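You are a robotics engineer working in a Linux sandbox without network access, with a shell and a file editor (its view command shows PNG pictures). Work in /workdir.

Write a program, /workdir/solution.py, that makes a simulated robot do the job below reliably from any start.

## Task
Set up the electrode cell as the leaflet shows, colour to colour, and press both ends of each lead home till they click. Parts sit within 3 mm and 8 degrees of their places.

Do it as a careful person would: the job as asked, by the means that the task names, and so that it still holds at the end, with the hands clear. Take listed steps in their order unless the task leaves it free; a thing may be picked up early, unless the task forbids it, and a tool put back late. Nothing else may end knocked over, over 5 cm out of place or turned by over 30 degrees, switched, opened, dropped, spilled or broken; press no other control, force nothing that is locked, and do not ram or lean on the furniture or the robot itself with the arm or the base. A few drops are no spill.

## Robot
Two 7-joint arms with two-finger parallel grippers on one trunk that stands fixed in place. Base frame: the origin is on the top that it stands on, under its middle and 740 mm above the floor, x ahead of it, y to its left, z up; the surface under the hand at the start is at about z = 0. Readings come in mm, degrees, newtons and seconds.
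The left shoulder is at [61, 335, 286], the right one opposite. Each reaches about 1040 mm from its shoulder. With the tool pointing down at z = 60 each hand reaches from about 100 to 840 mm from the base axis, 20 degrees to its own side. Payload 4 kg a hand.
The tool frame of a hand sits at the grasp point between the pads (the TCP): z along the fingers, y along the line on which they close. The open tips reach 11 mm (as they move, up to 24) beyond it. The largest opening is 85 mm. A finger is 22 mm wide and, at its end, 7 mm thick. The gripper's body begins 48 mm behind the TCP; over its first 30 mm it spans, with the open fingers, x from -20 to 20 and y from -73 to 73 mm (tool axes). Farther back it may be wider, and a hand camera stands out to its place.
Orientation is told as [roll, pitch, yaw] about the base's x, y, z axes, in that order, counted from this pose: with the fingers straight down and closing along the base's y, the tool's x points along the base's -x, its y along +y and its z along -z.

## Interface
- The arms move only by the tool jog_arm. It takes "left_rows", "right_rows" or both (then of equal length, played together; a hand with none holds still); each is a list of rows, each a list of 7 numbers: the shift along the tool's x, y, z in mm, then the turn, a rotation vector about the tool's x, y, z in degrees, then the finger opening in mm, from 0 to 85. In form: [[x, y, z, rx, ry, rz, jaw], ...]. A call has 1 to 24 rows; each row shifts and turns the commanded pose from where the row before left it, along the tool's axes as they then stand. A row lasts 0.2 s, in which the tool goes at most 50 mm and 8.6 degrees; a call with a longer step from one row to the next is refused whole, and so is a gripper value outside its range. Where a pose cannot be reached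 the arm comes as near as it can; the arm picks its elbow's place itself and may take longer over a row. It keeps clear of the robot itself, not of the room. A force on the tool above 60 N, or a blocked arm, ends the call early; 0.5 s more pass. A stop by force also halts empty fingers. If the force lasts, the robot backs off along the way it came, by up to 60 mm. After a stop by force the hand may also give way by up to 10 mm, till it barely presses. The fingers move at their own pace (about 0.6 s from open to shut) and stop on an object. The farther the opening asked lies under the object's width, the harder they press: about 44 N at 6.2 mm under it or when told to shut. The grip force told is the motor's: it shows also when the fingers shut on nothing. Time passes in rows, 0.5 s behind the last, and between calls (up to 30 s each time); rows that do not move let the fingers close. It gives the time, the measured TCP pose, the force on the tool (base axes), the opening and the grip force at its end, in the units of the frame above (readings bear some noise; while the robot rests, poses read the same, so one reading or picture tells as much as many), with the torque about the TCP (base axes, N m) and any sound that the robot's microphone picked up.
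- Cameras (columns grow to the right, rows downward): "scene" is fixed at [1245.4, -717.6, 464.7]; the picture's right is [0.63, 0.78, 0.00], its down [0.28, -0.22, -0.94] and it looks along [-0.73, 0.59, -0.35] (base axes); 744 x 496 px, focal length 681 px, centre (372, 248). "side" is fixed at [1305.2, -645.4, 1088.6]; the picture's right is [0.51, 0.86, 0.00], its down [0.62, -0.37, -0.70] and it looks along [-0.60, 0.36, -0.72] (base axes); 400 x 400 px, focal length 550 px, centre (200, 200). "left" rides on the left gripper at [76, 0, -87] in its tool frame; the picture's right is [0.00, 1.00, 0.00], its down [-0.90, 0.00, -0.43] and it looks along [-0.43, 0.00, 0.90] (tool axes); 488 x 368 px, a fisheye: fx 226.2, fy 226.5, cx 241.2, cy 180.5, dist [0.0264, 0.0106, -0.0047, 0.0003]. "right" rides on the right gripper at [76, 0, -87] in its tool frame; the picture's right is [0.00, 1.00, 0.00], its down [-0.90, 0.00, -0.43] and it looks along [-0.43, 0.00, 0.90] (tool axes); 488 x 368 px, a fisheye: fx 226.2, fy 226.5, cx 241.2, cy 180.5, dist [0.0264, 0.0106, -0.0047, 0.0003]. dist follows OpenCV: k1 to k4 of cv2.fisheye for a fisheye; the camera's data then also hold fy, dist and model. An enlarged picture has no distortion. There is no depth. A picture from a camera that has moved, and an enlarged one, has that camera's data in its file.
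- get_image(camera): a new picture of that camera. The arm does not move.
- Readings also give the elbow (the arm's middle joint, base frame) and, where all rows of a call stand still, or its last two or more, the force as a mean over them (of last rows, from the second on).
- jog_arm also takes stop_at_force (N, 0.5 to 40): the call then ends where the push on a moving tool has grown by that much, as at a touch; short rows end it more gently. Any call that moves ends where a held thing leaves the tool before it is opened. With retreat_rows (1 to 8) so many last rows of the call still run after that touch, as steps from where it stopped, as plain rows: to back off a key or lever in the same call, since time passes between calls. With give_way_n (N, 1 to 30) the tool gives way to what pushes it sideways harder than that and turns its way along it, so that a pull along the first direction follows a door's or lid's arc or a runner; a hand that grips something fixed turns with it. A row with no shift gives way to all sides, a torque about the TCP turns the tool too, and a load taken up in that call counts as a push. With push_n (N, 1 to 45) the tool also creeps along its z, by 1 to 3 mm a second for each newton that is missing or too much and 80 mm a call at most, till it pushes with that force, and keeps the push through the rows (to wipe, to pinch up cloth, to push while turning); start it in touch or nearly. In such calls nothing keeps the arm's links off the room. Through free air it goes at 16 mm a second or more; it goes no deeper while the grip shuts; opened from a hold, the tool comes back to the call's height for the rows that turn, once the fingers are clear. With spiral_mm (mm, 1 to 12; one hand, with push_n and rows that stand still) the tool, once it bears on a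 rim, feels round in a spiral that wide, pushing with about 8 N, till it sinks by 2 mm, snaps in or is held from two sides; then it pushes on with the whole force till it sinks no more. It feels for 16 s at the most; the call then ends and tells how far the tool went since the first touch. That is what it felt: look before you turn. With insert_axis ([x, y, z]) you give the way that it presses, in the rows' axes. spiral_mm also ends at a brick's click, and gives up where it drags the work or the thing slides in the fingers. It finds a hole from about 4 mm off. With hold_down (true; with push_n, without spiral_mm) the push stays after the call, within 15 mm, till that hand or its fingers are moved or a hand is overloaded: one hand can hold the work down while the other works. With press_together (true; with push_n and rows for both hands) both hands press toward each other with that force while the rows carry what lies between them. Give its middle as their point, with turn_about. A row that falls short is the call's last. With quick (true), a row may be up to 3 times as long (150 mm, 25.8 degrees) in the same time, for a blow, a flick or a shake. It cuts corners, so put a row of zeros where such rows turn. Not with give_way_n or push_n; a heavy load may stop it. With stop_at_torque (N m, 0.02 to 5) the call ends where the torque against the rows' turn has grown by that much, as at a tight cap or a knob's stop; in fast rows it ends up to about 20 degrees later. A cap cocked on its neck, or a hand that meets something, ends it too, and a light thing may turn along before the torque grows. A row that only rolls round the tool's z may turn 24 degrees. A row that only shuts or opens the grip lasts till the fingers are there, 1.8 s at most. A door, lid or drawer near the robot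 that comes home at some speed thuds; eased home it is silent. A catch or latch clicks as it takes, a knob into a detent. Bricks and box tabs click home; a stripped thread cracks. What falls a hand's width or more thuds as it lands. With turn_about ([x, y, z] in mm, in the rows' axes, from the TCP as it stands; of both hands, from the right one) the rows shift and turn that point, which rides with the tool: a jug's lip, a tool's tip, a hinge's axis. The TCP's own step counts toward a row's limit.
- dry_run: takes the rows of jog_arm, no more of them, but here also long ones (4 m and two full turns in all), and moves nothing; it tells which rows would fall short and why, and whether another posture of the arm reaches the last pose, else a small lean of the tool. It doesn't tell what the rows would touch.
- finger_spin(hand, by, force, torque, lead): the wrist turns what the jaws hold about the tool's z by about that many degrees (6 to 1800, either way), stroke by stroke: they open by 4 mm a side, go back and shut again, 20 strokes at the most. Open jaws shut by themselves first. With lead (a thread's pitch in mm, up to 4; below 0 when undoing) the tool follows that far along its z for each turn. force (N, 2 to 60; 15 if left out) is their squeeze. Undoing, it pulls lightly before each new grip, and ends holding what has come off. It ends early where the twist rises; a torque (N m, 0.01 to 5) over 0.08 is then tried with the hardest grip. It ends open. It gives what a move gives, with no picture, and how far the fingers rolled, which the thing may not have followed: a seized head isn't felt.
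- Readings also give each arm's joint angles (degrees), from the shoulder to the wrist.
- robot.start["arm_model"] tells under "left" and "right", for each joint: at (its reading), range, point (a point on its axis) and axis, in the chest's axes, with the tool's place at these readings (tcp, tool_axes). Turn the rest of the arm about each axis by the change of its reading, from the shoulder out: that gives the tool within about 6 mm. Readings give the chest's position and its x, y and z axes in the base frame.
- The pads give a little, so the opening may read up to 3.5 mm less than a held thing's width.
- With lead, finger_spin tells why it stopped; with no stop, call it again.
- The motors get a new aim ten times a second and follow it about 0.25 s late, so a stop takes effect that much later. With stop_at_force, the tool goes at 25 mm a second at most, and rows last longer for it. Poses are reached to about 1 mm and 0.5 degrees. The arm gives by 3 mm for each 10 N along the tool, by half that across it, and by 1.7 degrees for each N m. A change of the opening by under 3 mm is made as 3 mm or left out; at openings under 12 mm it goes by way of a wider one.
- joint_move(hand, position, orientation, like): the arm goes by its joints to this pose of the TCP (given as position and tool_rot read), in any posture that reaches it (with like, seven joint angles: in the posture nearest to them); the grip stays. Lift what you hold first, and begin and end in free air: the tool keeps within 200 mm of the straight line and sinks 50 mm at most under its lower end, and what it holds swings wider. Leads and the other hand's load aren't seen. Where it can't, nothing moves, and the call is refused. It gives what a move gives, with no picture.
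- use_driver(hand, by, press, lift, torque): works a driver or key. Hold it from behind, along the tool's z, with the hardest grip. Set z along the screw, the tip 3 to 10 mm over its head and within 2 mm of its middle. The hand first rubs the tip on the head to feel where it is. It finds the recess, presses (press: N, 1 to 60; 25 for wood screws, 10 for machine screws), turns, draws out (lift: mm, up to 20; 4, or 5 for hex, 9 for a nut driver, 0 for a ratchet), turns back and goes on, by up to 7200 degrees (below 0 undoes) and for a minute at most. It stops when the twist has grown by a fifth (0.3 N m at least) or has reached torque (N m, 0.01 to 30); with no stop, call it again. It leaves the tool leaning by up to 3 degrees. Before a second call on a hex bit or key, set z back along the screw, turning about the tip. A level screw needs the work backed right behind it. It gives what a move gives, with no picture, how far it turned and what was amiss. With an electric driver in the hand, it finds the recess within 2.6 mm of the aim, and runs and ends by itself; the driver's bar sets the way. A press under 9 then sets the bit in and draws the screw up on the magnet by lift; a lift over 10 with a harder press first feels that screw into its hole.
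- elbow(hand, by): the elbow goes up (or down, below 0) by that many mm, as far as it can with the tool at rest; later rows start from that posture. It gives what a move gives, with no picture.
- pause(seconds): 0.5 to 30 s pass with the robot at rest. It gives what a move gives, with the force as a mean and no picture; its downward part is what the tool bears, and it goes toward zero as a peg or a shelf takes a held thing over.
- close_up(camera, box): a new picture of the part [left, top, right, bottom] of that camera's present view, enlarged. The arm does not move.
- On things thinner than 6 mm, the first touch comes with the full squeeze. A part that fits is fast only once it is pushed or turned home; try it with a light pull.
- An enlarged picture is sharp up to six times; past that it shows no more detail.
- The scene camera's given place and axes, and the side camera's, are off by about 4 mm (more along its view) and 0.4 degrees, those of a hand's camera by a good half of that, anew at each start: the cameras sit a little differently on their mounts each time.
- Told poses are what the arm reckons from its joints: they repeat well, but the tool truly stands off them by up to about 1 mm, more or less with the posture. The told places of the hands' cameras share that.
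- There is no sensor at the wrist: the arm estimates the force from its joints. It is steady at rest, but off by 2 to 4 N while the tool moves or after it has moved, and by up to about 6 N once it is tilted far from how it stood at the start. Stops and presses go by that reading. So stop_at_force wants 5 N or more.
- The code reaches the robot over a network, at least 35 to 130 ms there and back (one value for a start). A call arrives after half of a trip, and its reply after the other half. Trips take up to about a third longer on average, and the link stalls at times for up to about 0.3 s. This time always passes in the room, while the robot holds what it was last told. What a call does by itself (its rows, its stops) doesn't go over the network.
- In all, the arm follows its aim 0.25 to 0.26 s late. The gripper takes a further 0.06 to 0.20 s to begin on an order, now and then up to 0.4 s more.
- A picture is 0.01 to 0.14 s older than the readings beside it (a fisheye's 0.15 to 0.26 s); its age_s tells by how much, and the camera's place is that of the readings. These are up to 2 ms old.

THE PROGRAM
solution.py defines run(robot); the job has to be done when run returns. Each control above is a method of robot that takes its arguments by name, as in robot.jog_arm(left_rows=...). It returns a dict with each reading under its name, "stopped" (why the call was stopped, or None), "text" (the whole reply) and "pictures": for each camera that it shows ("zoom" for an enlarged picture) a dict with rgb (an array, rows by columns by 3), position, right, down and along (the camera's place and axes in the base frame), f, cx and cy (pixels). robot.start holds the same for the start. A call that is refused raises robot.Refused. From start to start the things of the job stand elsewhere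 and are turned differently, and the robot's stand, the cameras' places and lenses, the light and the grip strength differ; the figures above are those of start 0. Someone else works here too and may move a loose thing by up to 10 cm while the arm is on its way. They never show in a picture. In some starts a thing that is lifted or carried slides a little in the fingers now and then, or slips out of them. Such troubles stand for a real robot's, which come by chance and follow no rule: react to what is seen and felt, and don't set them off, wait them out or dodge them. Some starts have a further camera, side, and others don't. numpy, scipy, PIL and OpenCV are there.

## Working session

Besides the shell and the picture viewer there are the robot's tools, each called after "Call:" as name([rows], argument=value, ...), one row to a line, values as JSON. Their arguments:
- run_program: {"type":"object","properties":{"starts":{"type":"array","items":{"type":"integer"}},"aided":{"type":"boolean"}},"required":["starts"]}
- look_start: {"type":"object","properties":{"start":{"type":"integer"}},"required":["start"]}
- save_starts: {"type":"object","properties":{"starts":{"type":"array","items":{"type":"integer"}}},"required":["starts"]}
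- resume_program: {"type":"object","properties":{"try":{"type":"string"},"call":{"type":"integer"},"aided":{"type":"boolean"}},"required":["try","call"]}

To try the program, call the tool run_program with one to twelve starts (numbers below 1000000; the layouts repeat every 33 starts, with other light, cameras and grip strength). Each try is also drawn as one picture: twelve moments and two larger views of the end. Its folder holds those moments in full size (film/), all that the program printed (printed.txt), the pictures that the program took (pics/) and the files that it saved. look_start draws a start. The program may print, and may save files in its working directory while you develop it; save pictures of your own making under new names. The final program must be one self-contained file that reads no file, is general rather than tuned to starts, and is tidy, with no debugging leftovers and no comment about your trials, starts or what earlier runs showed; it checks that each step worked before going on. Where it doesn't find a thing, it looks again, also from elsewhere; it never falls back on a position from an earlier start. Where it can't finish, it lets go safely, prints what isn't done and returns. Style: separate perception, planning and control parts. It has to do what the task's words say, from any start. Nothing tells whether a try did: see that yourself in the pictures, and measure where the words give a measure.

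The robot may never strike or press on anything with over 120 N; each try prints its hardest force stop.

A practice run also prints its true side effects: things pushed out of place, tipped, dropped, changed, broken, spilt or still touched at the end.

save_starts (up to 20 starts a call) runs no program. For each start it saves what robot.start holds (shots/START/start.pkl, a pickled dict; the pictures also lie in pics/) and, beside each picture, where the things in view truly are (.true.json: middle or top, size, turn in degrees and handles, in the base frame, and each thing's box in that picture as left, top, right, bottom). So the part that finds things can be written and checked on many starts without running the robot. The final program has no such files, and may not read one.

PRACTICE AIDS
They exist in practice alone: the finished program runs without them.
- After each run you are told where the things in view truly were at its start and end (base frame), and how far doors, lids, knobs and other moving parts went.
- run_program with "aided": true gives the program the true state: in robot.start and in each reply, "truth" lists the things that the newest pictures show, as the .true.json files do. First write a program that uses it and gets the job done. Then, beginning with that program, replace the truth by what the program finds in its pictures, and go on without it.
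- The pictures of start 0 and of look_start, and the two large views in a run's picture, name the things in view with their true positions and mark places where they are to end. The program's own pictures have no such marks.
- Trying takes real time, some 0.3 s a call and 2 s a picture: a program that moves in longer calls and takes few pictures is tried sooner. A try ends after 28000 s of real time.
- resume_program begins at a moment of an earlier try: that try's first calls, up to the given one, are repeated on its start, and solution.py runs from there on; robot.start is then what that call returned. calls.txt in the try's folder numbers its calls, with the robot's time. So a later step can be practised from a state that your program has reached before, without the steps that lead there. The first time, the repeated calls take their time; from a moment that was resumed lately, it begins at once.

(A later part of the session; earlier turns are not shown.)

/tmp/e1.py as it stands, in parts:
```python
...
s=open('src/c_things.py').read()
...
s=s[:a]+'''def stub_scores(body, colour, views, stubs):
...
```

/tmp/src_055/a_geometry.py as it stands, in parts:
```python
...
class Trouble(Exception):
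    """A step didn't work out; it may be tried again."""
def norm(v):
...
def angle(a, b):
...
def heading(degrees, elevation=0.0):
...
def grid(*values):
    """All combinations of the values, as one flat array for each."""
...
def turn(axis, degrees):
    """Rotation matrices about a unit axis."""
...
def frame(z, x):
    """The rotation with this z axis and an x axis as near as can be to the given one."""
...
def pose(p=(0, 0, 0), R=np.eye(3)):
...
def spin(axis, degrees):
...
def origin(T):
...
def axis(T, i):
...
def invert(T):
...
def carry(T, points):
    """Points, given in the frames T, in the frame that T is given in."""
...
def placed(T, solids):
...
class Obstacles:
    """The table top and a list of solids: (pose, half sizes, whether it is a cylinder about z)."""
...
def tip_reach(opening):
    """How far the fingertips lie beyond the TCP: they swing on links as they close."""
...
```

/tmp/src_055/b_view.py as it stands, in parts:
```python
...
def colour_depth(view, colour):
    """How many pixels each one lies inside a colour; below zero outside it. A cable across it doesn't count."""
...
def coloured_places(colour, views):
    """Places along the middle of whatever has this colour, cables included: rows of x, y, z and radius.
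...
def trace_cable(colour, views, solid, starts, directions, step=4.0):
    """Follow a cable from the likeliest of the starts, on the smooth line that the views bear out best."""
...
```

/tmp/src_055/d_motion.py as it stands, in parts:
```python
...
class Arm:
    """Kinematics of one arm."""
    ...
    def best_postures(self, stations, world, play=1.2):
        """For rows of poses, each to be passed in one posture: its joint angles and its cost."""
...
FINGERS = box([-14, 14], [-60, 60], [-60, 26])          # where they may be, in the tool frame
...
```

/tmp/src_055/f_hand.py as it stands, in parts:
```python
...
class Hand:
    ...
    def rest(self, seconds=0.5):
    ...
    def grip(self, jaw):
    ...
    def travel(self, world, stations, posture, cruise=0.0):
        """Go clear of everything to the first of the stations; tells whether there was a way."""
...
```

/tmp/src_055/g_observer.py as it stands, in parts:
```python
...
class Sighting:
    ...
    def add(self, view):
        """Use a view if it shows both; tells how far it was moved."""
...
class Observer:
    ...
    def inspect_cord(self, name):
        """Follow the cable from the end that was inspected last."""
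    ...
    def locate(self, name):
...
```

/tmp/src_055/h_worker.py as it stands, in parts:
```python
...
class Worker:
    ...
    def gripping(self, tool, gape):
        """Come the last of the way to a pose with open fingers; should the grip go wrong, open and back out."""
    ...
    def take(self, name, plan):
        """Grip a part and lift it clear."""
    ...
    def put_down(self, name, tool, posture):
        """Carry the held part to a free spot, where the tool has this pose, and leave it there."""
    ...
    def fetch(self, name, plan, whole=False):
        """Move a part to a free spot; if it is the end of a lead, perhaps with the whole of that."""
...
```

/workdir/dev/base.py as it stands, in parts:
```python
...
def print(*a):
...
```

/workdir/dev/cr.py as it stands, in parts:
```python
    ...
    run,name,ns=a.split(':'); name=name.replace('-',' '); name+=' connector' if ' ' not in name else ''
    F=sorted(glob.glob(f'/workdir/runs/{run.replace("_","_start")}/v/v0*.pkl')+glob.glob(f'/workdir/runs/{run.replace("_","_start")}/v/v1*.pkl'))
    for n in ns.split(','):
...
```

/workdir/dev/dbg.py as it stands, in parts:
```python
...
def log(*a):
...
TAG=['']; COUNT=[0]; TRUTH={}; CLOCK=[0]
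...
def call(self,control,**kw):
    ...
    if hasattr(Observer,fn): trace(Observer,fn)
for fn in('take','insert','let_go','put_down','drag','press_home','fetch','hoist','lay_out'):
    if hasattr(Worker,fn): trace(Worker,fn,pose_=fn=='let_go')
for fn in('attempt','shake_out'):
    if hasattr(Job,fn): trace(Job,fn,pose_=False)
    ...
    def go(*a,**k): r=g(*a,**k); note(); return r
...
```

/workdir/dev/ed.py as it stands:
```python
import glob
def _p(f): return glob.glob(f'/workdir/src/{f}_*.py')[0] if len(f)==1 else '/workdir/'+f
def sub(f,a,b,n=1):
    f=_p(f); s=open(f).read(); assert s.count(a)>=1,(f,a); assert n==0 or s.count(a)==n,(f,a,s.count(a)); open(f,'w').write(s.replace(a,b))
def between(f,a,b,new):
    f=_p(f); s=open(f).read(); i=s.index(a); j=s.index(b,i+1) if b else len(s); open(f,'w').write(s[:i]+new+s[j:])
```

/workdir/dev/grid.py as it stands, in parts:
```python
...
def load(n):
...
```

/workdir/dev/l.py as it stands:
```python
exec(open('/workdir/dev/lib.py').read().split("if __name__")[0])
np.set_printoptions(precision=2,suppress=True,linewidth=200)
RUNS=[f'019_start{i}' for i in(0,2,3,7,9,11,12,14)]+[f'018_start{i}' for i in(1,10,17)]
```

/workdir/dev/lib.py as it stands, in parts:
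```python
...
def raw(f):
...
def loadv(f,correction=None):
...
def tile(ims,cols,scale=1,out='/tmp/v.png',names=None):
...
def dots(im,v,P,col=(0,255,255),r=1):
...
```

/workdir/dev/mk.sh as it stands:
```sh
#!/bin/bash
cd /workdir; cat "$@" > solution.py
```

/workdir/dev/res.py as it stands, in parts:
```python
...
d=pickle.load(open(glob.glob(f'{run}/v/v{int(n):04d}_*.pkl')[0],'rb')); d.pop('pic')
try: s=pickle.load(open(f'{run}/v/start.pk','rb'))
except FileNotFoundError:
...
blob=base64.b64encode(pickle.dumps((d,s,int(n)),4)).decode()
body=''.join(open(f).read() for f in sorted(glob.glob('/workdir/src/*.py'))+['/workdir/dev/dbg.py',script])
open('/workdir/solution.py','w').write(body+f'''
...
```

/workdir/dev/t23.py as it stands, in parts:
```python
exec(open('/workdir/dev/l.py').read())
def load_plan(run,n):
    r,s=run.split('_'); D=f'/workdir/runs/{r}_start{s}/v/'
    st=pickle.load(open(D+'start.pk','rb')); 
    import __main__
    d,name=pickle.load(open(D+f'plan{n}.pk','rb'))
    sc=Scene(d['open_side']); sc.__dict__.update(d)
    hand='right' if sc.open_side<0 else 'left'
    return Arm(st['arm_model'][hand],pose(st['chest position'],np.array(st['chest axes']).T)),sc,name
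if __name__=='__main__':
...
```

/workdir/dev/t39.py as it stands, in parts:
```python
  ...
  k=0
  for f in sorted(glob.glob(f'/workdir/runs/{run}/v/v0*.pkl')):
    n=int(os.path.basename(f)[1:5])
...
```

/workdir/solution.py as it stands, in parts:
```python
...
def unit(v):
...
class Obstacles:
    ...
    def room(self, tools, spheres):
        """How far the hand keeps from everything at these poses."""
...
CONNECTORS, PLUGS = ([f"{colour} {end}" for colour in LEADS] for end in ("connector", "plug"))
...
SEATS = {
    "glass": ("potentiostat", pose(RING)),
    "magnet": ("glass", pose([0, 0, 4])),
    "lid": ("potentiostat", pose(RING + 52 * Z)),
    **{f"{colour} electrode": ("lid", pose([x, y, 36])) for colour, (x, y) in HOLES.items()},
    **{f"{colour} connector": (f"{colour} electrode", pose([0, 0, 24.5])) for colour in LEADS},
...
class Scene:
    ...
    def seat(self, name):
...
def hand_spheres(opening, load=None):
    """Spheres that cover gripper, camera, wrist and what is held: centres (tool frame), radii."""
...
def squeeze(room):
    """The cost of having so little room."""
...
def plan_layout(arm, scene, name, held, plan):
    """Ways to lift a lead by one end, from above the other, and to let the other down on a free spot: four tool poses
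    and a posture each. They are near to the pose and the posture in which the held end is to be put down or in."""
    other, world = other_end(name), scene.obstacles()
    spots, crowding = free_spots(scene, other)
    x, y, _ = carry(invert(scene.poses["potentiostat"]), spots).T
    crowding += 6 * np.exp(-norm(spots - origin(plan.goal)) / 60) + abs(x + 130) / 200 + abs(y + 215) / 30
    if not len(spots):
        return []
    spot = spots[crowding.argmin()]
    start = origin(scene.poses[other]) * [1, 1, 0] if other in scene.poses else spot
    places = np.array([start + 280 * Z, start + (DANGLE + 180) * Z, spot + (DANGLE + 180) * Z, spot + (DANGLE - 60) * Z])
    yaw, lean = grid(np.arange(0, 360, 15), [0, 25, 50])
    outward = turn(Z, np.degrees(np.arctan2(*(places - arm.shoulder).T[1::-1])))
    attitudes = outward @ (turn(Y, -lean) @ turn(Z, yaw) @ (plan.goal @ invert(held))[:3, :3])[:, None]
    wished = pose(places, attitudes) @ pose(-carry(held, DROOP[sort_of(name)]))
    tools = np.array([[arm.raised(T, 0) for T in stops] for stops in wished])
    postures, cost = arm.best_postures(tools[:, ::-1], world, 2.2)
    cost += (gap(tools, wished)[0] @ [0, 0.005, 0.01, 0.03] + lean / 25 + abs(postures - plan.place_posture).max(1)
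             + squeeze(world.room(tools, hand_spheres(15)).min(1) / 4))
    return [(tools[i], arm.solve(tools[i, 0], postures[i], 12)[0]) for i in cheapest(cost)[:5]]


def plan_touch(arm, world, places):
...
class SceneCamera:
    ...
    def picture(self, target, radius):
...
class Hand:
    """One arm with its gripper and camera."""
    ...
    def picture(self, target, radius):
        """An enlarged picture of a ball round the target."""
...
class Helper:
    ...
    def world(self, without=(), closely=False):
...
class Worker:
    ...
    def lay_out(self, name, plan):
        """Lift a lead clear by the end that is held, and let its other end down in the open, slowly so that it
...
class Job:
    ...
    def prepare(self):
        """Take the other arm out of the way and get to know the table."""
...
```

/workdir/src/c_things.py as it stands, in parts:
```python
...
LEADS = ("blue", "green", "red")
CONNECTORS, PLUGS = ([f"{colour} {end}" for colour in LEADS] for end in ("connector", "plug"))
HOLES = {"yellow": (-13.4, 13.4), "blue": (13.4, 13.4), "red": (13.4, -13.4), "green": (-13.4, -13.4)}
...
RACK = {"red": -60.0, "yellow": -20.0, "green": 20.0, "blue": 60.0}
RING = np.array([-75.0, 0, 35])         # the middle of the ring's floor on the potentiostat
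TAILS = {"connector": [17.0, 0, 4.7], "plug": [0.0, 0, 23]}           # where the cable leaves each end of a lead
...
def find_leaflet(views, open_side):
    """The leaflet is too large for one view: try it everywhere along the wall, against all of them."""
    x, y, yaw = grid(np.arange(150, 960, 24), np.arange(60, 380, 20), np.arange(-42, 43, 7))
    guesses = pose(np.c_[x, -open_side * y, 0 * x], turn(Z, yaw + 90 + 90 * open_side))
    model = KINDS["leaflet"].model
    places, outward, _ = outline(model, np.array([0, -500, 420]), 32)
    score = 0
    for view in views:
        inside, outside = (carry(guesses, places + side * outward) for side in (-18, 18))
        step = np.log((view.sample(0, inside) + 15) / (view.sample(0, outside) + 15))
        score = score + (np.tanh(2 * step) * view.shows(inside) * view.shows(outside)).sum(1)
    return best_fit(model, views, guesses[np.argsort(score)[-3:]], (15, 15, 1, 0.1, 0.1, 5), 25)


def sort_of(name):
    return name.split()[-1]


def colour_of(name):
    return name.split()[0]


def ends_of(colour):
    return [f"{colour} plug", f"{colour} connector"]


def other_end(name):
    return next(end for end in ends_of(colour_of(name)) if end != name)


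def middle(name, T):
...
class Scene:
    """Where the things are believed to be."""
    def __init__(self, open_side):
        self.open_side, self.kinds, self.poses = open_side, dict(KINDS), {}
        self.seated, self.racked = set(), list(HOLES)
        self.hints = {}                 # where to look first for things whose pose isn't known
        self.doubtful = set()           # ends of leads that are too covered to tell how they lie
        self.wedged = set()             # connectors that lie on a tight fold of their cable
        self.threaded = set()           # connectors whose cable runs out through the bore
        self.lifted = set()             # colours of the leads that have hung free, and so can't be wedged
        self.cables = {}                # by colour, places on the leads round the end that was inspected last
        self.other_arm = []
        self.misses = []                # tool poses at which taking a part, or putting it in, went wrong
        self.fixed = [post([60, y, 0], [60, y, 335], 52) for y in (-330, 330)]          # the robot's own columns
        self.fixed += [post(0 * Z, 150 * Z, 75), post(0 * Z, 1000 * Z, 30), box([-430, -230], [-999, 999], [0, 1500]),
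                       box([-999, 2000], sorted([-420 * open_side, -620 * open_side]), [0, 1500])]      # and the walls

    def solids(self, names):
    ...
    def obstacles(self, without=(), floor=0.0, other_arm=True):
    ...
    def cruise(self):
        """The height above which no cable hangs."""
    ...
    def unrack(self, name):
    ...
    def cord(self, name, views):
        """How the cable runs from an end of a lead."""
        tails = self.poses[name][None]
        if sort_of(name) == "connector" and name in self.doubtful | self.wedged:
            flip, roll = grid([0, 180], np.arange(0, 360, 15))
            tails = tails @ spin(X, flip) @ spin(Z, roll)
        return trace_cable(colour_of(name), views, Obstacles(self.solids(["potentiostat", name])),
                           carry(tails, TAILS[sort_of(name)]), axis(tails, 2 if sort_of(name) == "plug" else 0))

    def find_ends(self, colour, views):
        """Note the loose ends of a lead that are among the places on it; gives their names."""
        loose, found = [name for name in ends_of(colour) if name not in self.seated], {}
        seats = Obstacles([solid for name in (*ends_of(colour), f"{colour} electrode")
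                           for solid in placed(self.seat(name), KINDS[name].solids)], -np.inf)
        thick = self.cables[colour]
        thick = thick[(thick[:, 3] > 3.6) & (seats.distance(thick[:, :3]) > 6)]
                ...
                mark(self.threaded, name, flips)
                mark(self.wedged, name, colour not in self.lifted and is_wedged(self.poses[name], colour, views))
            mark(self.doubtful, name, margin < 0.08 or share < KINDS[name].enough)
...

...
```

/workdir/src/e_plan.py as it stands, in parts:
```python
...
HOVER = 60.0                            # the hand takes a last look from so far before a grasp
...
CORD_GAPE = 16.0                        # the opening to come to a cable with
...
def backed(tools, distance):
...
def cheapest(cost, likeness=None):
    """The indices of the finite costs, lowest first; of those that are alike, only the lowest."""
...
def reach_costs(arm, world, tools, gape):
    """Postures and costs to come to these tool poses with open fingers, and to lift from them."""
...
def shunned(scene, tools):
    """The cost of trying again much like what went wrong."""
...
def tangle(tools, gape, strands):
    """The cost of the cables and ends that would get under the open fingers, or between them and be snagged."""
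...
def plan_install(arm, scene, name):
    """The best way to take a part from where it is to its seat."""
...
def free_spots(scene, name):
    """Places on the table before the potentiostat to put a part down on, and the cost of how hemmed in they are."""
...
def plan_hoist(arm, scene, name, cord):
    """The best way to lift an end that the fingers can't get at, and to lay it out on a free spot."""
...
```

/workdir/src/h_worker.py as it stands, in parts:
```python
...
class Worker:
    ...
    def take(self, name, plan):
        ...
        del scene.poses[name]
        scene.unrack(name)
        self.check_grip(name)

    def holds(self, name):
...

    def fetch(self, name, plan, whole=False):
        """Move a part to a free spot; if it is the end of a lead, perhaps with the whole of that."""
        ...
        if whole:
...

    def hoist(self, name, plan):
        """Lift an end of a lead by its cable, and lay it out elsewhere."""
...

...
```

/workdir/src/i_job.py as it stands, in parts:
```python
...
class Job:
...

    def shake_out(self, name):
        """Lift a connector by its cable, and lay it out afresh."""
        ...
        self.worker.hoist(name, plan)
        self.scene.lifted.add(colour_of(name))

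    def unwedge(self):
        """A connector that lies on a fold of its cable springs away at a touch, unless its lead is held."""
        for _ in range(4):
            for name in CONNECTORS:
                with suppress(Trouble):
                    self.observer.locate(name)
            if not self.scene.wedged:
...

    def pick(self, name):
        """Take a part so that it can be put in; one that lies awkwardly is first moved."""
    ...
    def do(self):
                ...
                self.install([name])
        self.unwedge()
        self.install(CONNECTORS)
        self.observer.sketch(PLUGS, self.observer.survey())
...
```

```bash
cd /workdir && cat dev/t26.py; sed -n 1,40p dev/lib.py
```

```text
exec(open('/workdir/dev/t23.py').read().split("if __name__")[0])
for a in sys.argv[1:]:
    run,n=a.split(':'); arm,sc,name=load_plan(run,n); T=sc.poses[name]
    G,h=grasps(name,T,0.2); print(a,origin(T),axis(T,2),'tail',axis(T,0),len(G),is_overhung(sc,name))
    p,c=pick_costs(arm,sc,name,T@G,22); print(' pick finite',np.isfinite(c).sum(),(c+h).min()); t=time.time()
    hp=handy_poses(arm,sc,name); print(" ideal",hp[1].min()); f=plan_fetch(arm,sc,name,*hp); print(' fetch',f.cost,f.goal is not None and (origin(f.goal),np.degrees(np.arctan2(f.goal[1,2],f.goal[0,2])).round()),'install',plan_install(arm,sc,name).cost,f'{time.time()-t:.1f}s')
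import pickle,glob,sys,time,os
def src(*names):
    return ''.join(open(f).read() for f in sorted(glob.glob('/workdir/src/*.py')) if not names or os.path.basename(f)[0] in names)
open('/tmp/SRC.py','w').write(src()); exec(compile(src(),'/tmp/SRC.py','exec'))
from PIL import Image
CAST={}; CORR={}
def raw(f):
    d=pickle.load(open(f,'rb')); p=d['pic']; p['rgb']=np.ascontiguousarray(cv2.imdecode(p['png'],1)[...,::-1]); return d
def loadv(f,correction=None):
    d=raw(f); p=d['pic']; run=f.split('/')[-3]
    if 'cast' not in d:
        if run not in CAST: CAST[run]=colour_cast(raw(sorted(glob.glob(os.path.dirname(f)+'/*_tile.pkl'))[1])['pic']['rgb'])
        d['cast']=CAST[run]
    v=View(p,d['tool']@(CORR.get(run,d['correction']) if correction is None else correction)@invert(d['tool']),d['cast']); v.rgb=p['rgb']; v.tool=d['tool']; v.opening=d['opening']
    v.truth=d['truth']; v.hand=d['hand']; v.name=os.path.basename(f)[:-4]; v.file=f; v.clock=d['clock']
    return v
def views(run,tag='',correction=None): return [loadv(f,correction) for f in sorted(glob.glob(f'/workdir/runs/{run}/v/v*_{tag}*.pkl'))]
def tile(ims,cols,scale=1,out='/tmp/v.png',names=None):
    ims=[(np.clip(i,0,1)*255).astype(np.uint8) if i.dtype!=np.uint8 else i for i in ims]
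    ims=[np.dstack([i]*3) if i.ndim==2 else i for i in ims]
    ims=[cv2.resize(i,None,fx=scale,fy=scale,interpolation=cv2.INTER_AREA if scale<1 else cv2.INTER_CUBIC) if scale!=1 else i.copy() for i in ims]
    H=max(i.shape[0] for i in ims);W=max(i.shape[1] for i in ims); rows=(len(ims)+cols-1)//cols
    s=np.zeros((H*rows,W*cols,3),np.uint8)
    for k,i in enumerate(ims):
        if names: cv2.putText(i,str(names[k]),(2,12),0,.42,(255,255,0))
        s[k//cols*H:k//cols*H+i.shape[0],k%cols*W:k%cols*W+i.shape[1]]=i
    Image.fromarray(s).save(out)
def dots(im,v,P,col=(0,255,255),r=1):
    for u in v.project(np.asarray(P,float).reshape(-1,3)):
        if np.all(np.abs(u)<5000): cv2.circle(im,tuple((u*16).astype(int).tolist()),r*12,col,-1,cv2.LINE_AA,4)
    return im
def show(v,model,T,im=None,col=(0,255,255),count=160):
    im=v.rgb.copy() if im is None else im
    return dots(im,v,carry(T,outline(model,carry(invert(T),v.eye),count)[0]),col)
if __name__=='__main__':
    V=[v for t in sys.argv[4:] or [''] for v in views(sys.argv[1],t)]
    tile([v.rgb for v in V],int(sys.argv[2]),float(sys.argv[3]),names=[v.name for v in V])
```

```bash
cd /workdir && sed -n 1,14p dev/t23.py; cat > dev/t45.py <<'E'
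exec(open('/workdir/dev/l.py').read())
def setup(run,n,name):
    d=f'/workdir/runs/{run.replace("_","_start")}/v'; F=[f for f in sorted(glob.glob(d+'/v0*.pkl')) if int(f.split('/')[-1][1:5])<=n]
    V=[loadv(f) for f in F[-5:]]; r=raw(F[-1]); s=pickle.load(open(d+'/start.pk','rb')); hand=r['hand']
    arm=Arm(s['arm_model'][hand],pose(s['chest position'],np.array(s['chest axes']).T)); sc=Scene(-1 if hand=='right' else 1); sc.poses=dict(r['poses'])
    for v in V: v.screen=sc.solids(["potentiostat", "holder", "leaflet", "glass", "lid"])+placed(v.tool,[FINGERS])
    sc.cables={c:coloured_places(c,V[:3]) for c in LEADS}; sc.wedged={name}
    return arm,sc,V
CASES=[('057_5',102,'green'),('057_16',101,'green'),('057_18',100,'blue'),('057_20',97,'red'),('057_23',101,'green'),('057_26',100,'blue'),('057_27',100,'green'),('057_94',100,'blue')]
if __name__=='__main__':
    ims=[]
    for run,n,c in CASES:
        name=c+' connector'; arm,sc,V=setup(run,n,name); cord=sc.cord(name,V); h=plan_hoist(arm,sc,name,cord)
        print(run,cord.places[[25,32,40]].round().tolist(),cord.errors[25::5].round(1),h.cost,len(free_spots(sc,name)[0]))
        for v in (V[0],V[3]): ims.append(cv2.resize(dots(v.rgb.copy(),v,cord.places,r=2),(280,280),interpolation=cv2.INTER_AREA))
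    tile(ims,4,1)
E
python3 dev/t45.py
```

```text
exec(open('/workdir/dev/l.py').read())
def load_plan(run,n):
    r,s=run.split('_'); D=f'/workdir/runs/{r}_start{s}/v/'
    st=pickle.load(open(D+'start.pk','rb')); 
    import __main__
    d,name=pickle.load(open(D+f'plan{n}.pk','rb'))
    sc=Scene(d['open_side']); sc.__dict__.update(d)
    hand='right' if sc.open_side<0 else 'left'
    return Arm(st['arm_model'][hand],pose(st['chest position'],np.array(st['chest axes']).T)),sc,name
if __name__=='__main__':
  for a in sys.argv[1:]:
    run,n=a.split(':'); arm,sc,name=load_plan(run,n)
    poses,cost=handy_poses(arm,sc,name)
    print(a,name,sc.seated&set(CONNECTORS))
057_5 [[850.0, -276.0, 2.0], [876.0, -285.0, 2.0], [905.0, -297.0, 2.0]] [0.9 0.9 0.9 1.1] inf 15
057_16 [[697.0, -101.0, 2.0], [711.0, -125.0, 2.0], [731.0, -150.0, 2.0]] [4.7 3.7 3.2 2.6] 13.871023414536914 14
057_18 [[902.0, -62.0, 3.0], [929.0, -68.0, 1.0], [958.0, -82.0, 2.0]] [1.2 1.  1.2 1.1] inf 11
057_20 [[881.0, -214.0, 3.0], [909.0, -215.0, 2.0], [941.0, -214.0, 3.0]] [0.9 1.7 1.7 1.7] inf 10
057_23 [[846.0, -284.0, 2.0], [871.0, -297.0, 2.0], [898.0, -313.0, 1.0]] [0.8 0.8 1.2 1.2] inf 16
057_26 [[544.0, -295.0, 101.0], [553.0, -305.0, 125.0], [567.0, -314.0, 152.0]] [  2.5   0.7   1.  700. ] 9.113210026126358 16
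057_27 [[688.0, -252.0, 2.0], [715.0, -253.0, 3.0], [747.0, -253.0, 2.0]] [1.2 1.2 3.6 4.8] 9.639376359003723 16
057_94 [[831.0, -105.0, 3.0], [858.0, -113.0, 2.0], [888.0, -122.0, 2.0]] [ 1.3  1.1  1.2 10.7] inf 18
```

View /tmp/v.png

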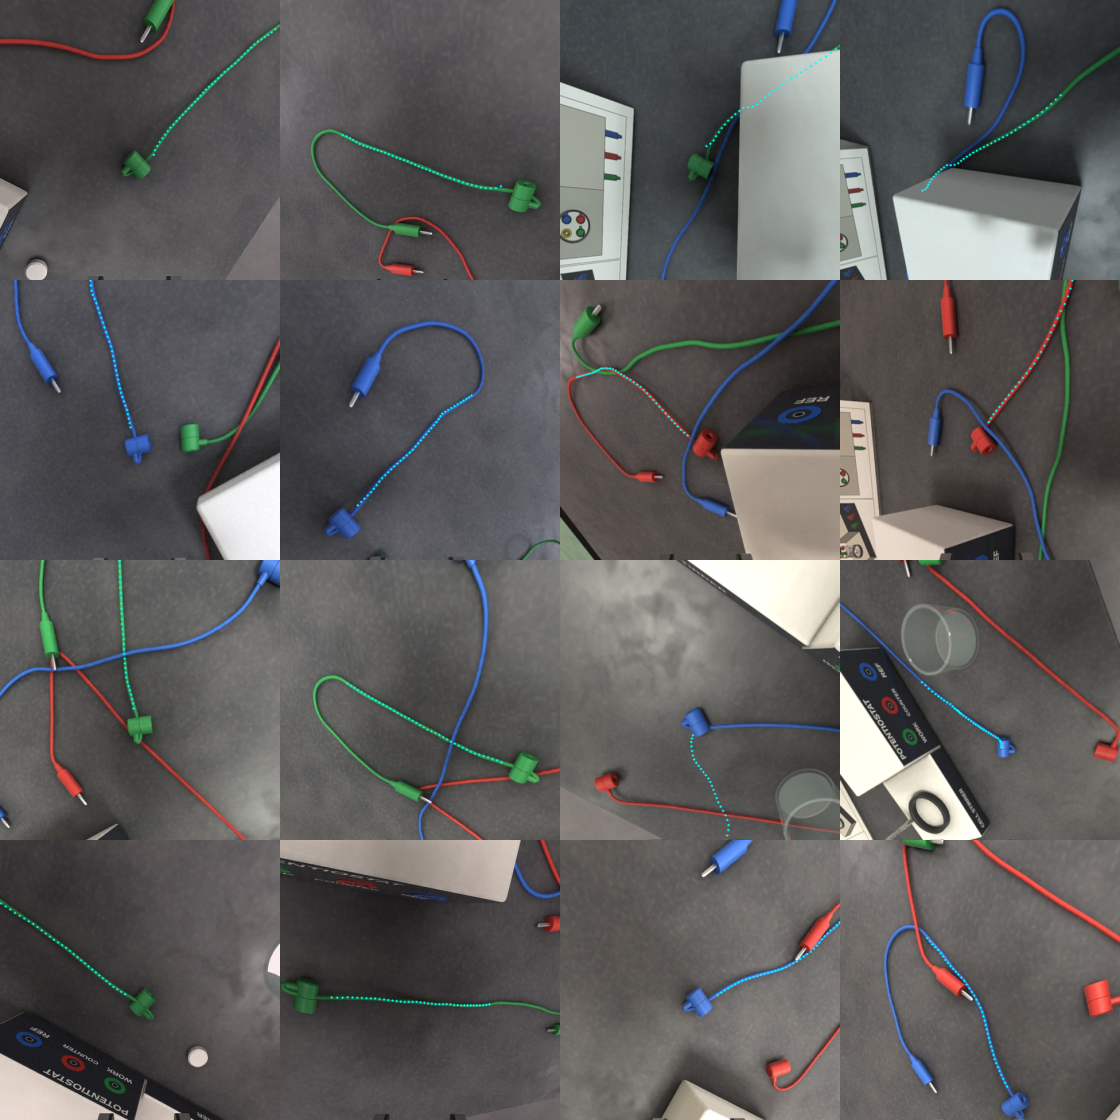

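```bash
cd /workdir && sed -n 205,259p src/b_view.py; cat > /tmp/a.py <<'E'
exec(open('/workdir/dev/t45.py').read().split("if __name__")[0])
arm,sc,V=setup('057_26',100,'blue connector'); cord=sc.cord('blue connector',V)
ims=[]
for v in V:
    print(v.name,v.eye.round()); d=colour_depth(v,'blue')
    ims.append(cv2.resize(dots(v.rgb.copy(),v,cord.places,r=2),(220,220),interpolation=cv2.INTER_AREA))
for v in V: ims.append(cv2.resize((np.asarray(colour_depth(v,'blue'))>0).astype(np.uint8)*255,(220,220),interpolation=cv2.INTER_AREA))
tile(ims,5,1)
E
python3 /tmp/a.py
```

```text
    count = int((1.4 * radius + 6) / cell)
    r = np.hypot(*np.ogrid[-count:count + 1, -count:count + 1]) * cell
    inside = (r < radius) & (r >= inner)
    if layer > 0:
        kernel = np.exp(-(r / radius) ** 2)
        kernel /= kernel.sum()
    else:
        around = ~inside & (r < count * cell) & (r > inner / 1.4)
        kernel = inside / inside.sum() - around / around.sum()
        values = np.log(values + 15) * np.float32(np.sign(gain))
        if inner:
            values = np.tanh(abs(gain) * ndimage.white_tophat(values, int(2.5 * (radius - inner) / cell)))
    strength = cv2.filter2D(values, -1, np.float32(kernel))
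    strength *= (x > 0) & (y > 0) & (x < view.size[0]) & (y < view.size[1])
    peaks = (strength == ndimage.maximum_filter(strength, 2 * int((radius + 8) / cell) + 1)) & (strength > 0.1)
    return list(zip(strength[peaks], places[peaks]))


def colour_depth(view, colour):
    """How many pixels each one lies inside a colour; below zero outside it. A cable across it doesn't count."""
    mask = np.uint8(view.layers[LOOKS[colour][0]] > 0.4)
    crossed = cv2.dilate(np.uint8(np.delete(view.layers, [0, LOOKS[colour][0]], 0).max(0) > 0.4), np.ones((5, 5), np.uint8))
    mask |= crossed & cv2.morphologyEx(mask, cv2.MORPH_CLOSE, cv2.getStructuringElement(cv2.MORPH_ELLIPSE, (21, 21)))
    return cv2.distanceTransform(mask, cv2.DIST_L2, 5) - cv2.distanceTransform(1 - mask, cv2.DIST_L2, 5)


def depth_at(views, depths, places):
    """How far places lie inside a colour in each of the views."""
    return np.array([ndimage.map_coordinates(depth.T, np.moveaxis(view.project(places), -1, 0), order=1)
                     * norm(places - view.eye) / view.focal[0] for view, depth in zip(views, depths)])


def hidden(views, places):
    return ~np.array([view.shows(places) for view in views])


def coloured_places(colour, views):
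    """Places along the middle of whatever has this colour, cables included: rows of x, y, z and radius.
    Every view has to show the colour at such a place, unless it is hidden from it."""
    depths, places, radii = [colour_depth(view, colour) for view in views], [], []
    for view, depth in zip(views, depths):
        row, column = np.argwhere((depth > 1) & (depth > ndimage.maximum_filter(depth, 3) - 0.6))[::2].T
        rays = np.c_[(np.c_[column, row] + 0.5 - view.centre) / view.focal, np.ones(len(row))] @ view.camera[:3, :3].T
        lines = view.eye + rays[:, None] * ((np.arange(1, 165, 1.5) - view.eye[2]) / rays[:, 2:])[..., None]
        sizes = np.maximum(depth_at(views, depths, lines), 0)
        best = np.sqrt(np.minimum(sizes, depth[row, column, None] / 1.5)).sum(0).argmax(1)
        places.append(lines[np.arange(len(best)), best])
        radii.append(sizes[:, np.arange(len(best)), best])
    places, radii = np.concatenate(places), np.concatenate(radii, 1)
    shown = radii > 0.3
    rows = np.c_[places, np.where(shown, radii, np.inf).min(0)][(shown | hidden(views, places)).all(0) & (shown.sum(0) > 1)]
    rows = rows[np.argsort(-rows[:, 3])]
    rows = rows[np.unique(rows[:, :3] // 3, axis=0, return_index=True)[1]]
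    return rows[(norm(rows[:, None, :3] - rows[:, :3]) < 8).sum(1) > 2]

v0088_inspect_end-blue-connector [ 492. -202.  245.]
v0091_inspect_end-blue-connector [ 597. -330.  219.]
v0094_inspect_end-blue-connector [ 488. -391.  219.]
v0097_inspect_cord-blue-connector [ 527. -422.  301.]
v0100_inspect_cord-blue-connector [ 530. -174.  303.]
```

View /tmp/v.png

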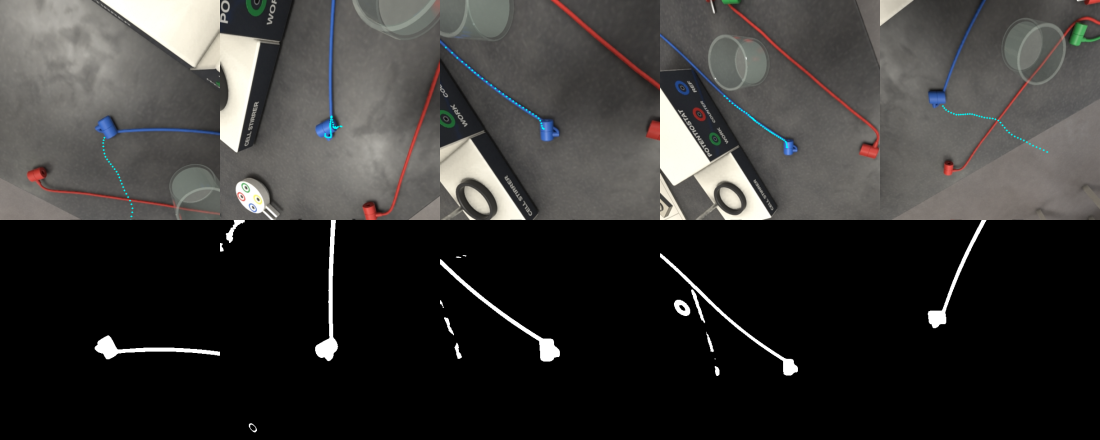

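```bash
cd /workdir && cp /tmp/src_055/* src/ && cat > /tmp/e.py <<'E'
exec(open('/workdir/dev/ed.py').read())
between('c','''        tails = self.poses[name][None]
''','''    def find_ends''','''        tails = self.poses[name][None]
        if sort_of(name) == "connector" and name in self.doubtful:
            flip, roll = grid([0, 180], np.arange(0, 360, 15))
            tails = tails @ spin(X, flip) @ spin(Z, roll)
        starts, ways = carry(tails, TAILS[sort_of(name)]), axis(tails, 2 if sort_of(name) == "plug" else 0)
        if name in self.wedged:                           # then it leaves the body anywhere
            ways = heading(np.arange(0, 360, 3))
            starts = origin(self.poses[name]) * [1, 1, 0] + 22 * ways + 3.5 * Z
        return trace_cable(colour_of(name), views, Obstacles(self.solids(["potentiostat", name])), starts, ways)

''')
sub('c','''        self.lifted = set()             # colours of the leads that have hung free, and so can't be wedged
''','''        self.handled = set()            # colours of the leads that have been gripped, and so aren't wedged any more
''')
sub('c','colour not in self.lifted and','colour not in self.handled and')
sub('h','''                    scene.lifted.add(colour_of(name))
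''','')
sub('h','''        scene.unrack(name)
''','''        scene.unrack(name)
        scene.handled.add(colour_of(name))
''')
sub('e','''    return best




def plan_pinch''','''    return best


def plan_tether(arm, scene, name, cord):
    """Tool poses and postures to pinch a connector's cable where that lies on the table, with the lower edge of the
    fingertips. It should be just so far from the connector that the fingers are shut before a leap gets there."""
    sure = np.flatnonzero((cord.lengths > 24) & (cord.errors < 4) & (cord.places[:, 2] < 7))
    which, tilt, flip = grid(sure, np.arange(-50, 51, 10), [0, 180])
    which = which.astype(int)
    R = frame(-Z, cord.directions[which] * [1, 1, 0]) @ turn(Z, flip) @ turn(Y, tilt)
    edges = np.c_[-11 * np.sign(R[:, 2, 0].round(2)), 0 * tilt, tip_reach(CORD_GAPE) + 0 * tilt]
    tools = pose(cord.places[which] * [1, 1, 0] - Z, R) @ pose(-edges)
    postures, cost = reach_costs(arm, scene.obstacles([name], -5), tools, CORD_GAPE)
    strands = [(scene.cables[colour], 0 if colour == colour_of(name) else 14, 12) for colour in LEADS]
    cost += (((cord.lengths - 100) / 30) ** 2 + cord.errors)[which] + abs(tilt) / 15 + shunned(scene, tools)
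    return [(tools[i], postures[i]) for i in cheapest(cost + tangle(tools, CORD_GAPE, strands))[:5]]


def plan_pinch''')
between('h','    def fetch(self, name, plan, whole=False):','    def hoist','''    def fetch(self, name, plan):
        """Move a part to a free spot."""
        self.take(name, plan)
        self.put_down(name, plan.goal @ invert(self.held), plan.place_posture)

    def tether(self, name, cord):
        """Hold a connector's cable down on the table till the connector has sprung free of its fold and come to rest."""
        hand, scene = self.hand, self.scene
        hand.grip(CORD_GAPE)
        for tool, posture in plan_tether(hand.arm, scene, name, cord):
            if hand.travel(scene.obstacles(), [backed(tool, HOVER), tool], posture, scene.cruise()):
                with self.gripping(tool, CORD_GAPE):
                    hand.grip(0)
                    if hand.opening < 0.8:
                        raise Trouble("the fingers don't hold the cable")
                scene.handled.add(colour_of(name))
                hand.rest(12)
                hand.grip(30)
                return hand.go(backed(hand.aim, HOVER), 10)
        raise Trouble(f"the hand can't get at the cable of the {name}")

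''')
between('i','    def shake_out(self, name):','    def pick(self, name):','''    def unwedge(self, name):
        """A connector that lies on a fold of its cable springs away at a touch, unless the cable is held."""
        for _ in range(3):
            with suppress(Trouble):
                self.observer.locate(name)
                if name in self.scene.wedged:
                    self.worker.tether(name, self.observer.inspect_cord(name))
                    self.scene.wedged.remove(name)
                return

''')
sub('i','''        self.unwedge()
''','''        for name in CONNECTORS:
            self.unwedge(name)
''')
sub('dev/dbg.py',"'fetch','hoist','lay_out'):","'fetch','hoist','lay_out','tether'):")
sub('dev/dbg.py',"for fn in('attempt','shake_out'):","for fn in('attempt',):")
E
python3 /tmp/e.py; grep -n "^def frame" -A8 src/a_geometry.py; grep -n "^def heading" -A6 src/a_geometry.py; cat > /tmp/a.py <<'E'
exec(open('/workdir/dev/t45.py').read().split("if __name__")[0])
for run,n,c in CASES:
    name=c+' connector'; arm,sc,V=setup(run,n,name); cord=sc.cord(name,V); t=time.time(); P=plan_tether(arm,sc,name,cord)
    print(run,cord.places[[0,20,40]].round().tolist(),cord.errors[10::5].round(1),f'{time.time()-t:.1f}s',[(round(norm(origin(T@pose(tip_reach(16)*Z))-origin(sc.poses[name]))),round(angle(axis(T,2),-Z))) for T,_ in P])
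E
python3 /tmp/a.py
```

```text
69:def frame(z, x):
70-    """The rotation with this z axis and an x axis as near as can be to the given one."""
71-    z = unit(z)
72-    x = unit(x - z * dot(np.asarray(x, float), z))
73-    return np.stack(np.broadcast_arrays(x, np.cross(z, x), z), -1)
74-
75-
76-def pose(p=(0, 0, 0), R=np.eye(3)):
77-    p = np.asarray(p, float)
48:def heading(degrees, elevation=0.0):
49-    a, e = np.broadcast_arrays(np.radians(degrees), np.radians(elevation))
50-    return np.stack([np.cos(a) * np.cos(e), np.sin(a) * np.cos(e), np.sin(e)], -1)
51-
52-
53-def grid(*values):
54-    """All combinations of the values, as one flat array for each."""Traceback (most recent call last):
  File "/tmp/e.py", line 24, in <module>
    sub('e','''    return best
    ~~~^^^^^^^^^^^^^^^^^^^^^^^
    
    
    ...<20 lines>...
    
    
    def plan_pinch''')
    ^^^^^^^^^^^^^^^^^^
  File "<string>", line 4, in sub
AssertionError: ('/workdir/src/e_plan.py', '    return best\n\n\n\n\ndef plan_pinch')
Traceback (most recent call last):
  File "/tmp/a.py", line 3, in <module>
    name=c+' connector'; arm,sc,V=setup(run,n,name); cord=sc.cord(name,V); t=time.time(); P=plan_tether(arm,sc,name,cord)
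                                                                                            ^^^^^^^^^^^
NameError: name 'plan_tether' is not defined. Did you mean: 'plan_fetch'?
```

```bash
cd /workdir && cp /tmp/src_055/* src/ && python3 - <<'E'
s=open('/tmp/e.py').read()
s=s.replace("""sub('e','''    return best




def plan_pinch''','''    return best


def plan_tether""","""sub('e','''def plan_layout''','''def plan_tether""").replace("""

def plan_pinch''')""","""

def plan_layout''')""")
s=s.replace("scene.handled.add(colour_of(name))","scene.handled.add(name)").replace("'colour not in self.handled and'","'self.handled.isdisjoint(ends_of(colour)) and'").replace("# colours of the leads that have been gripped, and so aren't wedged any more","# parts that have been gripped; a lead isn't wedged after that")
open('/tmp/e.py','w').write(s)
E
python3 /tmp/e.py; python3 /tmp/a.py
```

```text
057_5 [[759.0, -252.0, 4.0], [834.0, -271.0, 2.0], [909.0, -299.0, 2.0]] [0.8 0.9 0.9 1.  1.  0.8 1.1] 0.1s [(121, 20), (125, 20), (117, 20), (129, 20), (113, 20)]
057_16 [[644.0, -26.0, 4.0], [690.0, -87.0, 2.0], [734.0, -153.0, 4.0]] [2.5 2.9 4.5 4.5 2.1 3.1 2.2] 0.0s [(171, 0), (168, 0), (171, 0), (168, 0), (182, 10)]
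057_18 [[810.0, -39.0, 4.0], [887.0, -59.0, 2.0], [962.0, -83.0, 2.0]] [1.1 1.1 1.2 1.2 1.  1.2 1.1] 0.1s [(122, 40), (126, 40), (118, 40), (114, 40), (130, 40)]
057_20 [[811.0, -152.0, 4.0], [866.0, -207.0, 4.0], [943.0, -213.0, 7.0]] [  1.4   1.3   1.2   0.9 700.    1.7   1.7] 0.0s [(84, 30), (83, 40), (80, 30), (79, 40), (165, 40)]
057_23 [[759.0, -247.0, 4.0], [833.0, -277.0, 2.0], [902.0, -315.0, 2.0]] [0.8 0.8 0.8 0.8 0.8 1.2 1.3] 0.1s [(113, 40), (109, 40), (105, 40), (128, 50), (95, 30)]
057_26 [[510.0, -256.0, 4.0], [580.0, -218.0, 2.0], [654.0, -190.0, 3.0]] [  1.    1.    0.9   1.2  52.9  37.7 700. ] 0.0s [(95, 30), (84, 20), (84, 20), (91, 30), (95, 30)]
057_27 [[594.0, -246.0, 4.0], [671.0, -251.0, 2.0], [751.0, -251.0, 4.0]] [1.1 1.1 1.1 1.1 1.2 3.9 5.1] 0.1s [(120, 0), (116, 0), (124, 0), (112, 0), (128, 0)]
057_94 [[756.0, -47.0, 4.0], [817.0, -98.0, 1.0], [892.0, -125.0, 2.0]] [ 1.6  1.5  1.4  3.9  1.1  1.1 15.3] 0.0s [(102, 40), (102, 40), (98, 40), (98, 40), (105, 50)]
```

```bash
cd /workdir && cat > dev/t46.py <<'E'
exec(open('/workdir/dev/t23.py').read().split("if __name__")[0])
class H(Hand):
    def __init__(s,arm,q,o): s.arm,s.q,s.o=arm,q,o
    joints=property(lambda s:s.q); opening=property(lambda s:s.o)
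def arms(run):
    st=pickle.load(open(f'/workdir/runs/{run.replace("_","_start")}/v/start.pk','rb'))
    return {h:Arm(st['arm_model'][h],pose(st['chest position'],np.array(st['chest axes']).T)) for h in('left','right')}
if __name__=='__main__':
    arm,sc,name=load_plan('055_89',471); L=arms('055_89')['left']; plan=plan_install(arm,sc,name)
    for flip in (0,180):
      held=invert(plan.grasp@spin(Z,flip))
      for place in ([430,-300,590],[460,-150,620],[460,-50,620]):
        out=[]
        for yaw in range(0,360,30):
            C=pose(place,turn(Z,yaw)); T=C@invert(held); q,c=arm.best_postures(T[None,None],sc.obstacles(other_arm=False))
            if np.isfinite(c[0]):
                w=sc.obstacles(other_arm=False); w.solids+=H(arm,q[0],15).solids(True)
                out.append(f"{np.degrees(np.arctan2(T[1,2],T[0,2])):.0f}:{c[0]:.1f}/{len(plan_pinch(L,w,C))}")
        print(flip,place,'cam z',round(T[2,0],1),*out)
E
python3 dev/t46.py
```

```text
0 [430, -300, 590] cam z -1.0 49:1.0/6 79:1.5/6 109:3.0/6 -101:3.1/0 -71:1.8/0 -41:1.4/6 -11:1.0/6 19:1.0/6
0 [460, -150, 620] cam z -1.0 49:0.5/6 79:0.8/6 109:1.9/6 -71:3.3/0 -41:1.3/6 -11:0.6/6 19:0.6/6
0 [460, -50, 620] cam z -1.0 49:0.4/6 79:0.5/6 109:1.3/6 -41:2.1/2 -11:0.8/6 19:0.4/6
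180 [430, -300, 590] cam z 1.0 49:1.0/6 79:1.5/6 109:3.0/6 -101:3.1/0 -71:1.8/0 -41:1.4/6 -11:1.0/6 19:1.0/6
180 [460, -150, 620] cam z 1.0 49:0.5/6 79:0.8/6 109:1.9/6 -71:3.3/2 -41:1.3/6 -11:0.6/6 19:0.6/6
180 [460, -50, 620] cam z 1.0 49:0.4/6 79:0.5/6 109:1.3/6 -41:2.1/2 -11:0.8/6 19:0.4/6
```

```bash
cd /workdir && cat > /tmp/e.py <<'E'
exec(open('/workdir/dev/ed.py').read())
sub('e','''             + squeeze(world.room(tools, hand_spheres(15)).min(1) / 4))
    return [(tools[i], arm.solve''','''             + squeeze(world.room(tools, hand_spheres(15)).min(1) / 4))
    if name in scene.threaded:                            # the other hand has to get under it
        cost += lean / 5 + 10 * np.maximum(0.5 - axis(tools[:, 2], 2) @ unit(X - 0.5 * scene.open_side * Y), 0)
    return [(tools[i], arm.solve''')
E
python3 /tmp/e.py; cat > dev/x21.py <<'E'
def _run(robot):
    job=Job(robot); job.prepare(); S=job.scene; L=job.hand.link
    ends=lambda: ' '.join(f"{n[0]}{n.split()[1][0]}{np.array(TRUTH[n]['centre']).astype(int).tolist()}".replace(' ','') for n in CONNECTORS+PLUGS)
    _r=Hand.rest
    def r(self,s=0.5):
        if s<10: return _r(self,s)
        for i in range(7): L.call('get_image',camera='scene'); log('> W',CLOCK[0],self.opening,ends(),'thud' in L.readings['text']); _r(self,1.2)
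    Hand.rest=r
    for n in CONNECTORS: job.unwedge(n)
    log('> W handled',S.handled)
    S.fixed+=S.solids(['glass','lid','magnet'])
    for n in SEATS:
        if sort_of(n) not in TAILS: S.poses[n]=S.seat(n); S.seated.add(n); S.unrack(n)
    for n in sorted(S.handled):
        with suppress(Trouble):
            job.observer.locate(n); log('> W threaded',S.threaded,ends())
            if n in S.threaded:
                p=job.pick(n); job.worker.lay_out(n,p); TAG[0]='result'
                job.hand.picture(origin(job.hand.pose@job.worker.held),40); log('> W done',ends()); break
E
dev/mk.sh src/*.py dev/dbg.py dev/x21.py; python3 -c "compile(open('/workdir/solution.py').read(),'s','exec')"
```

```text
(no output)
```

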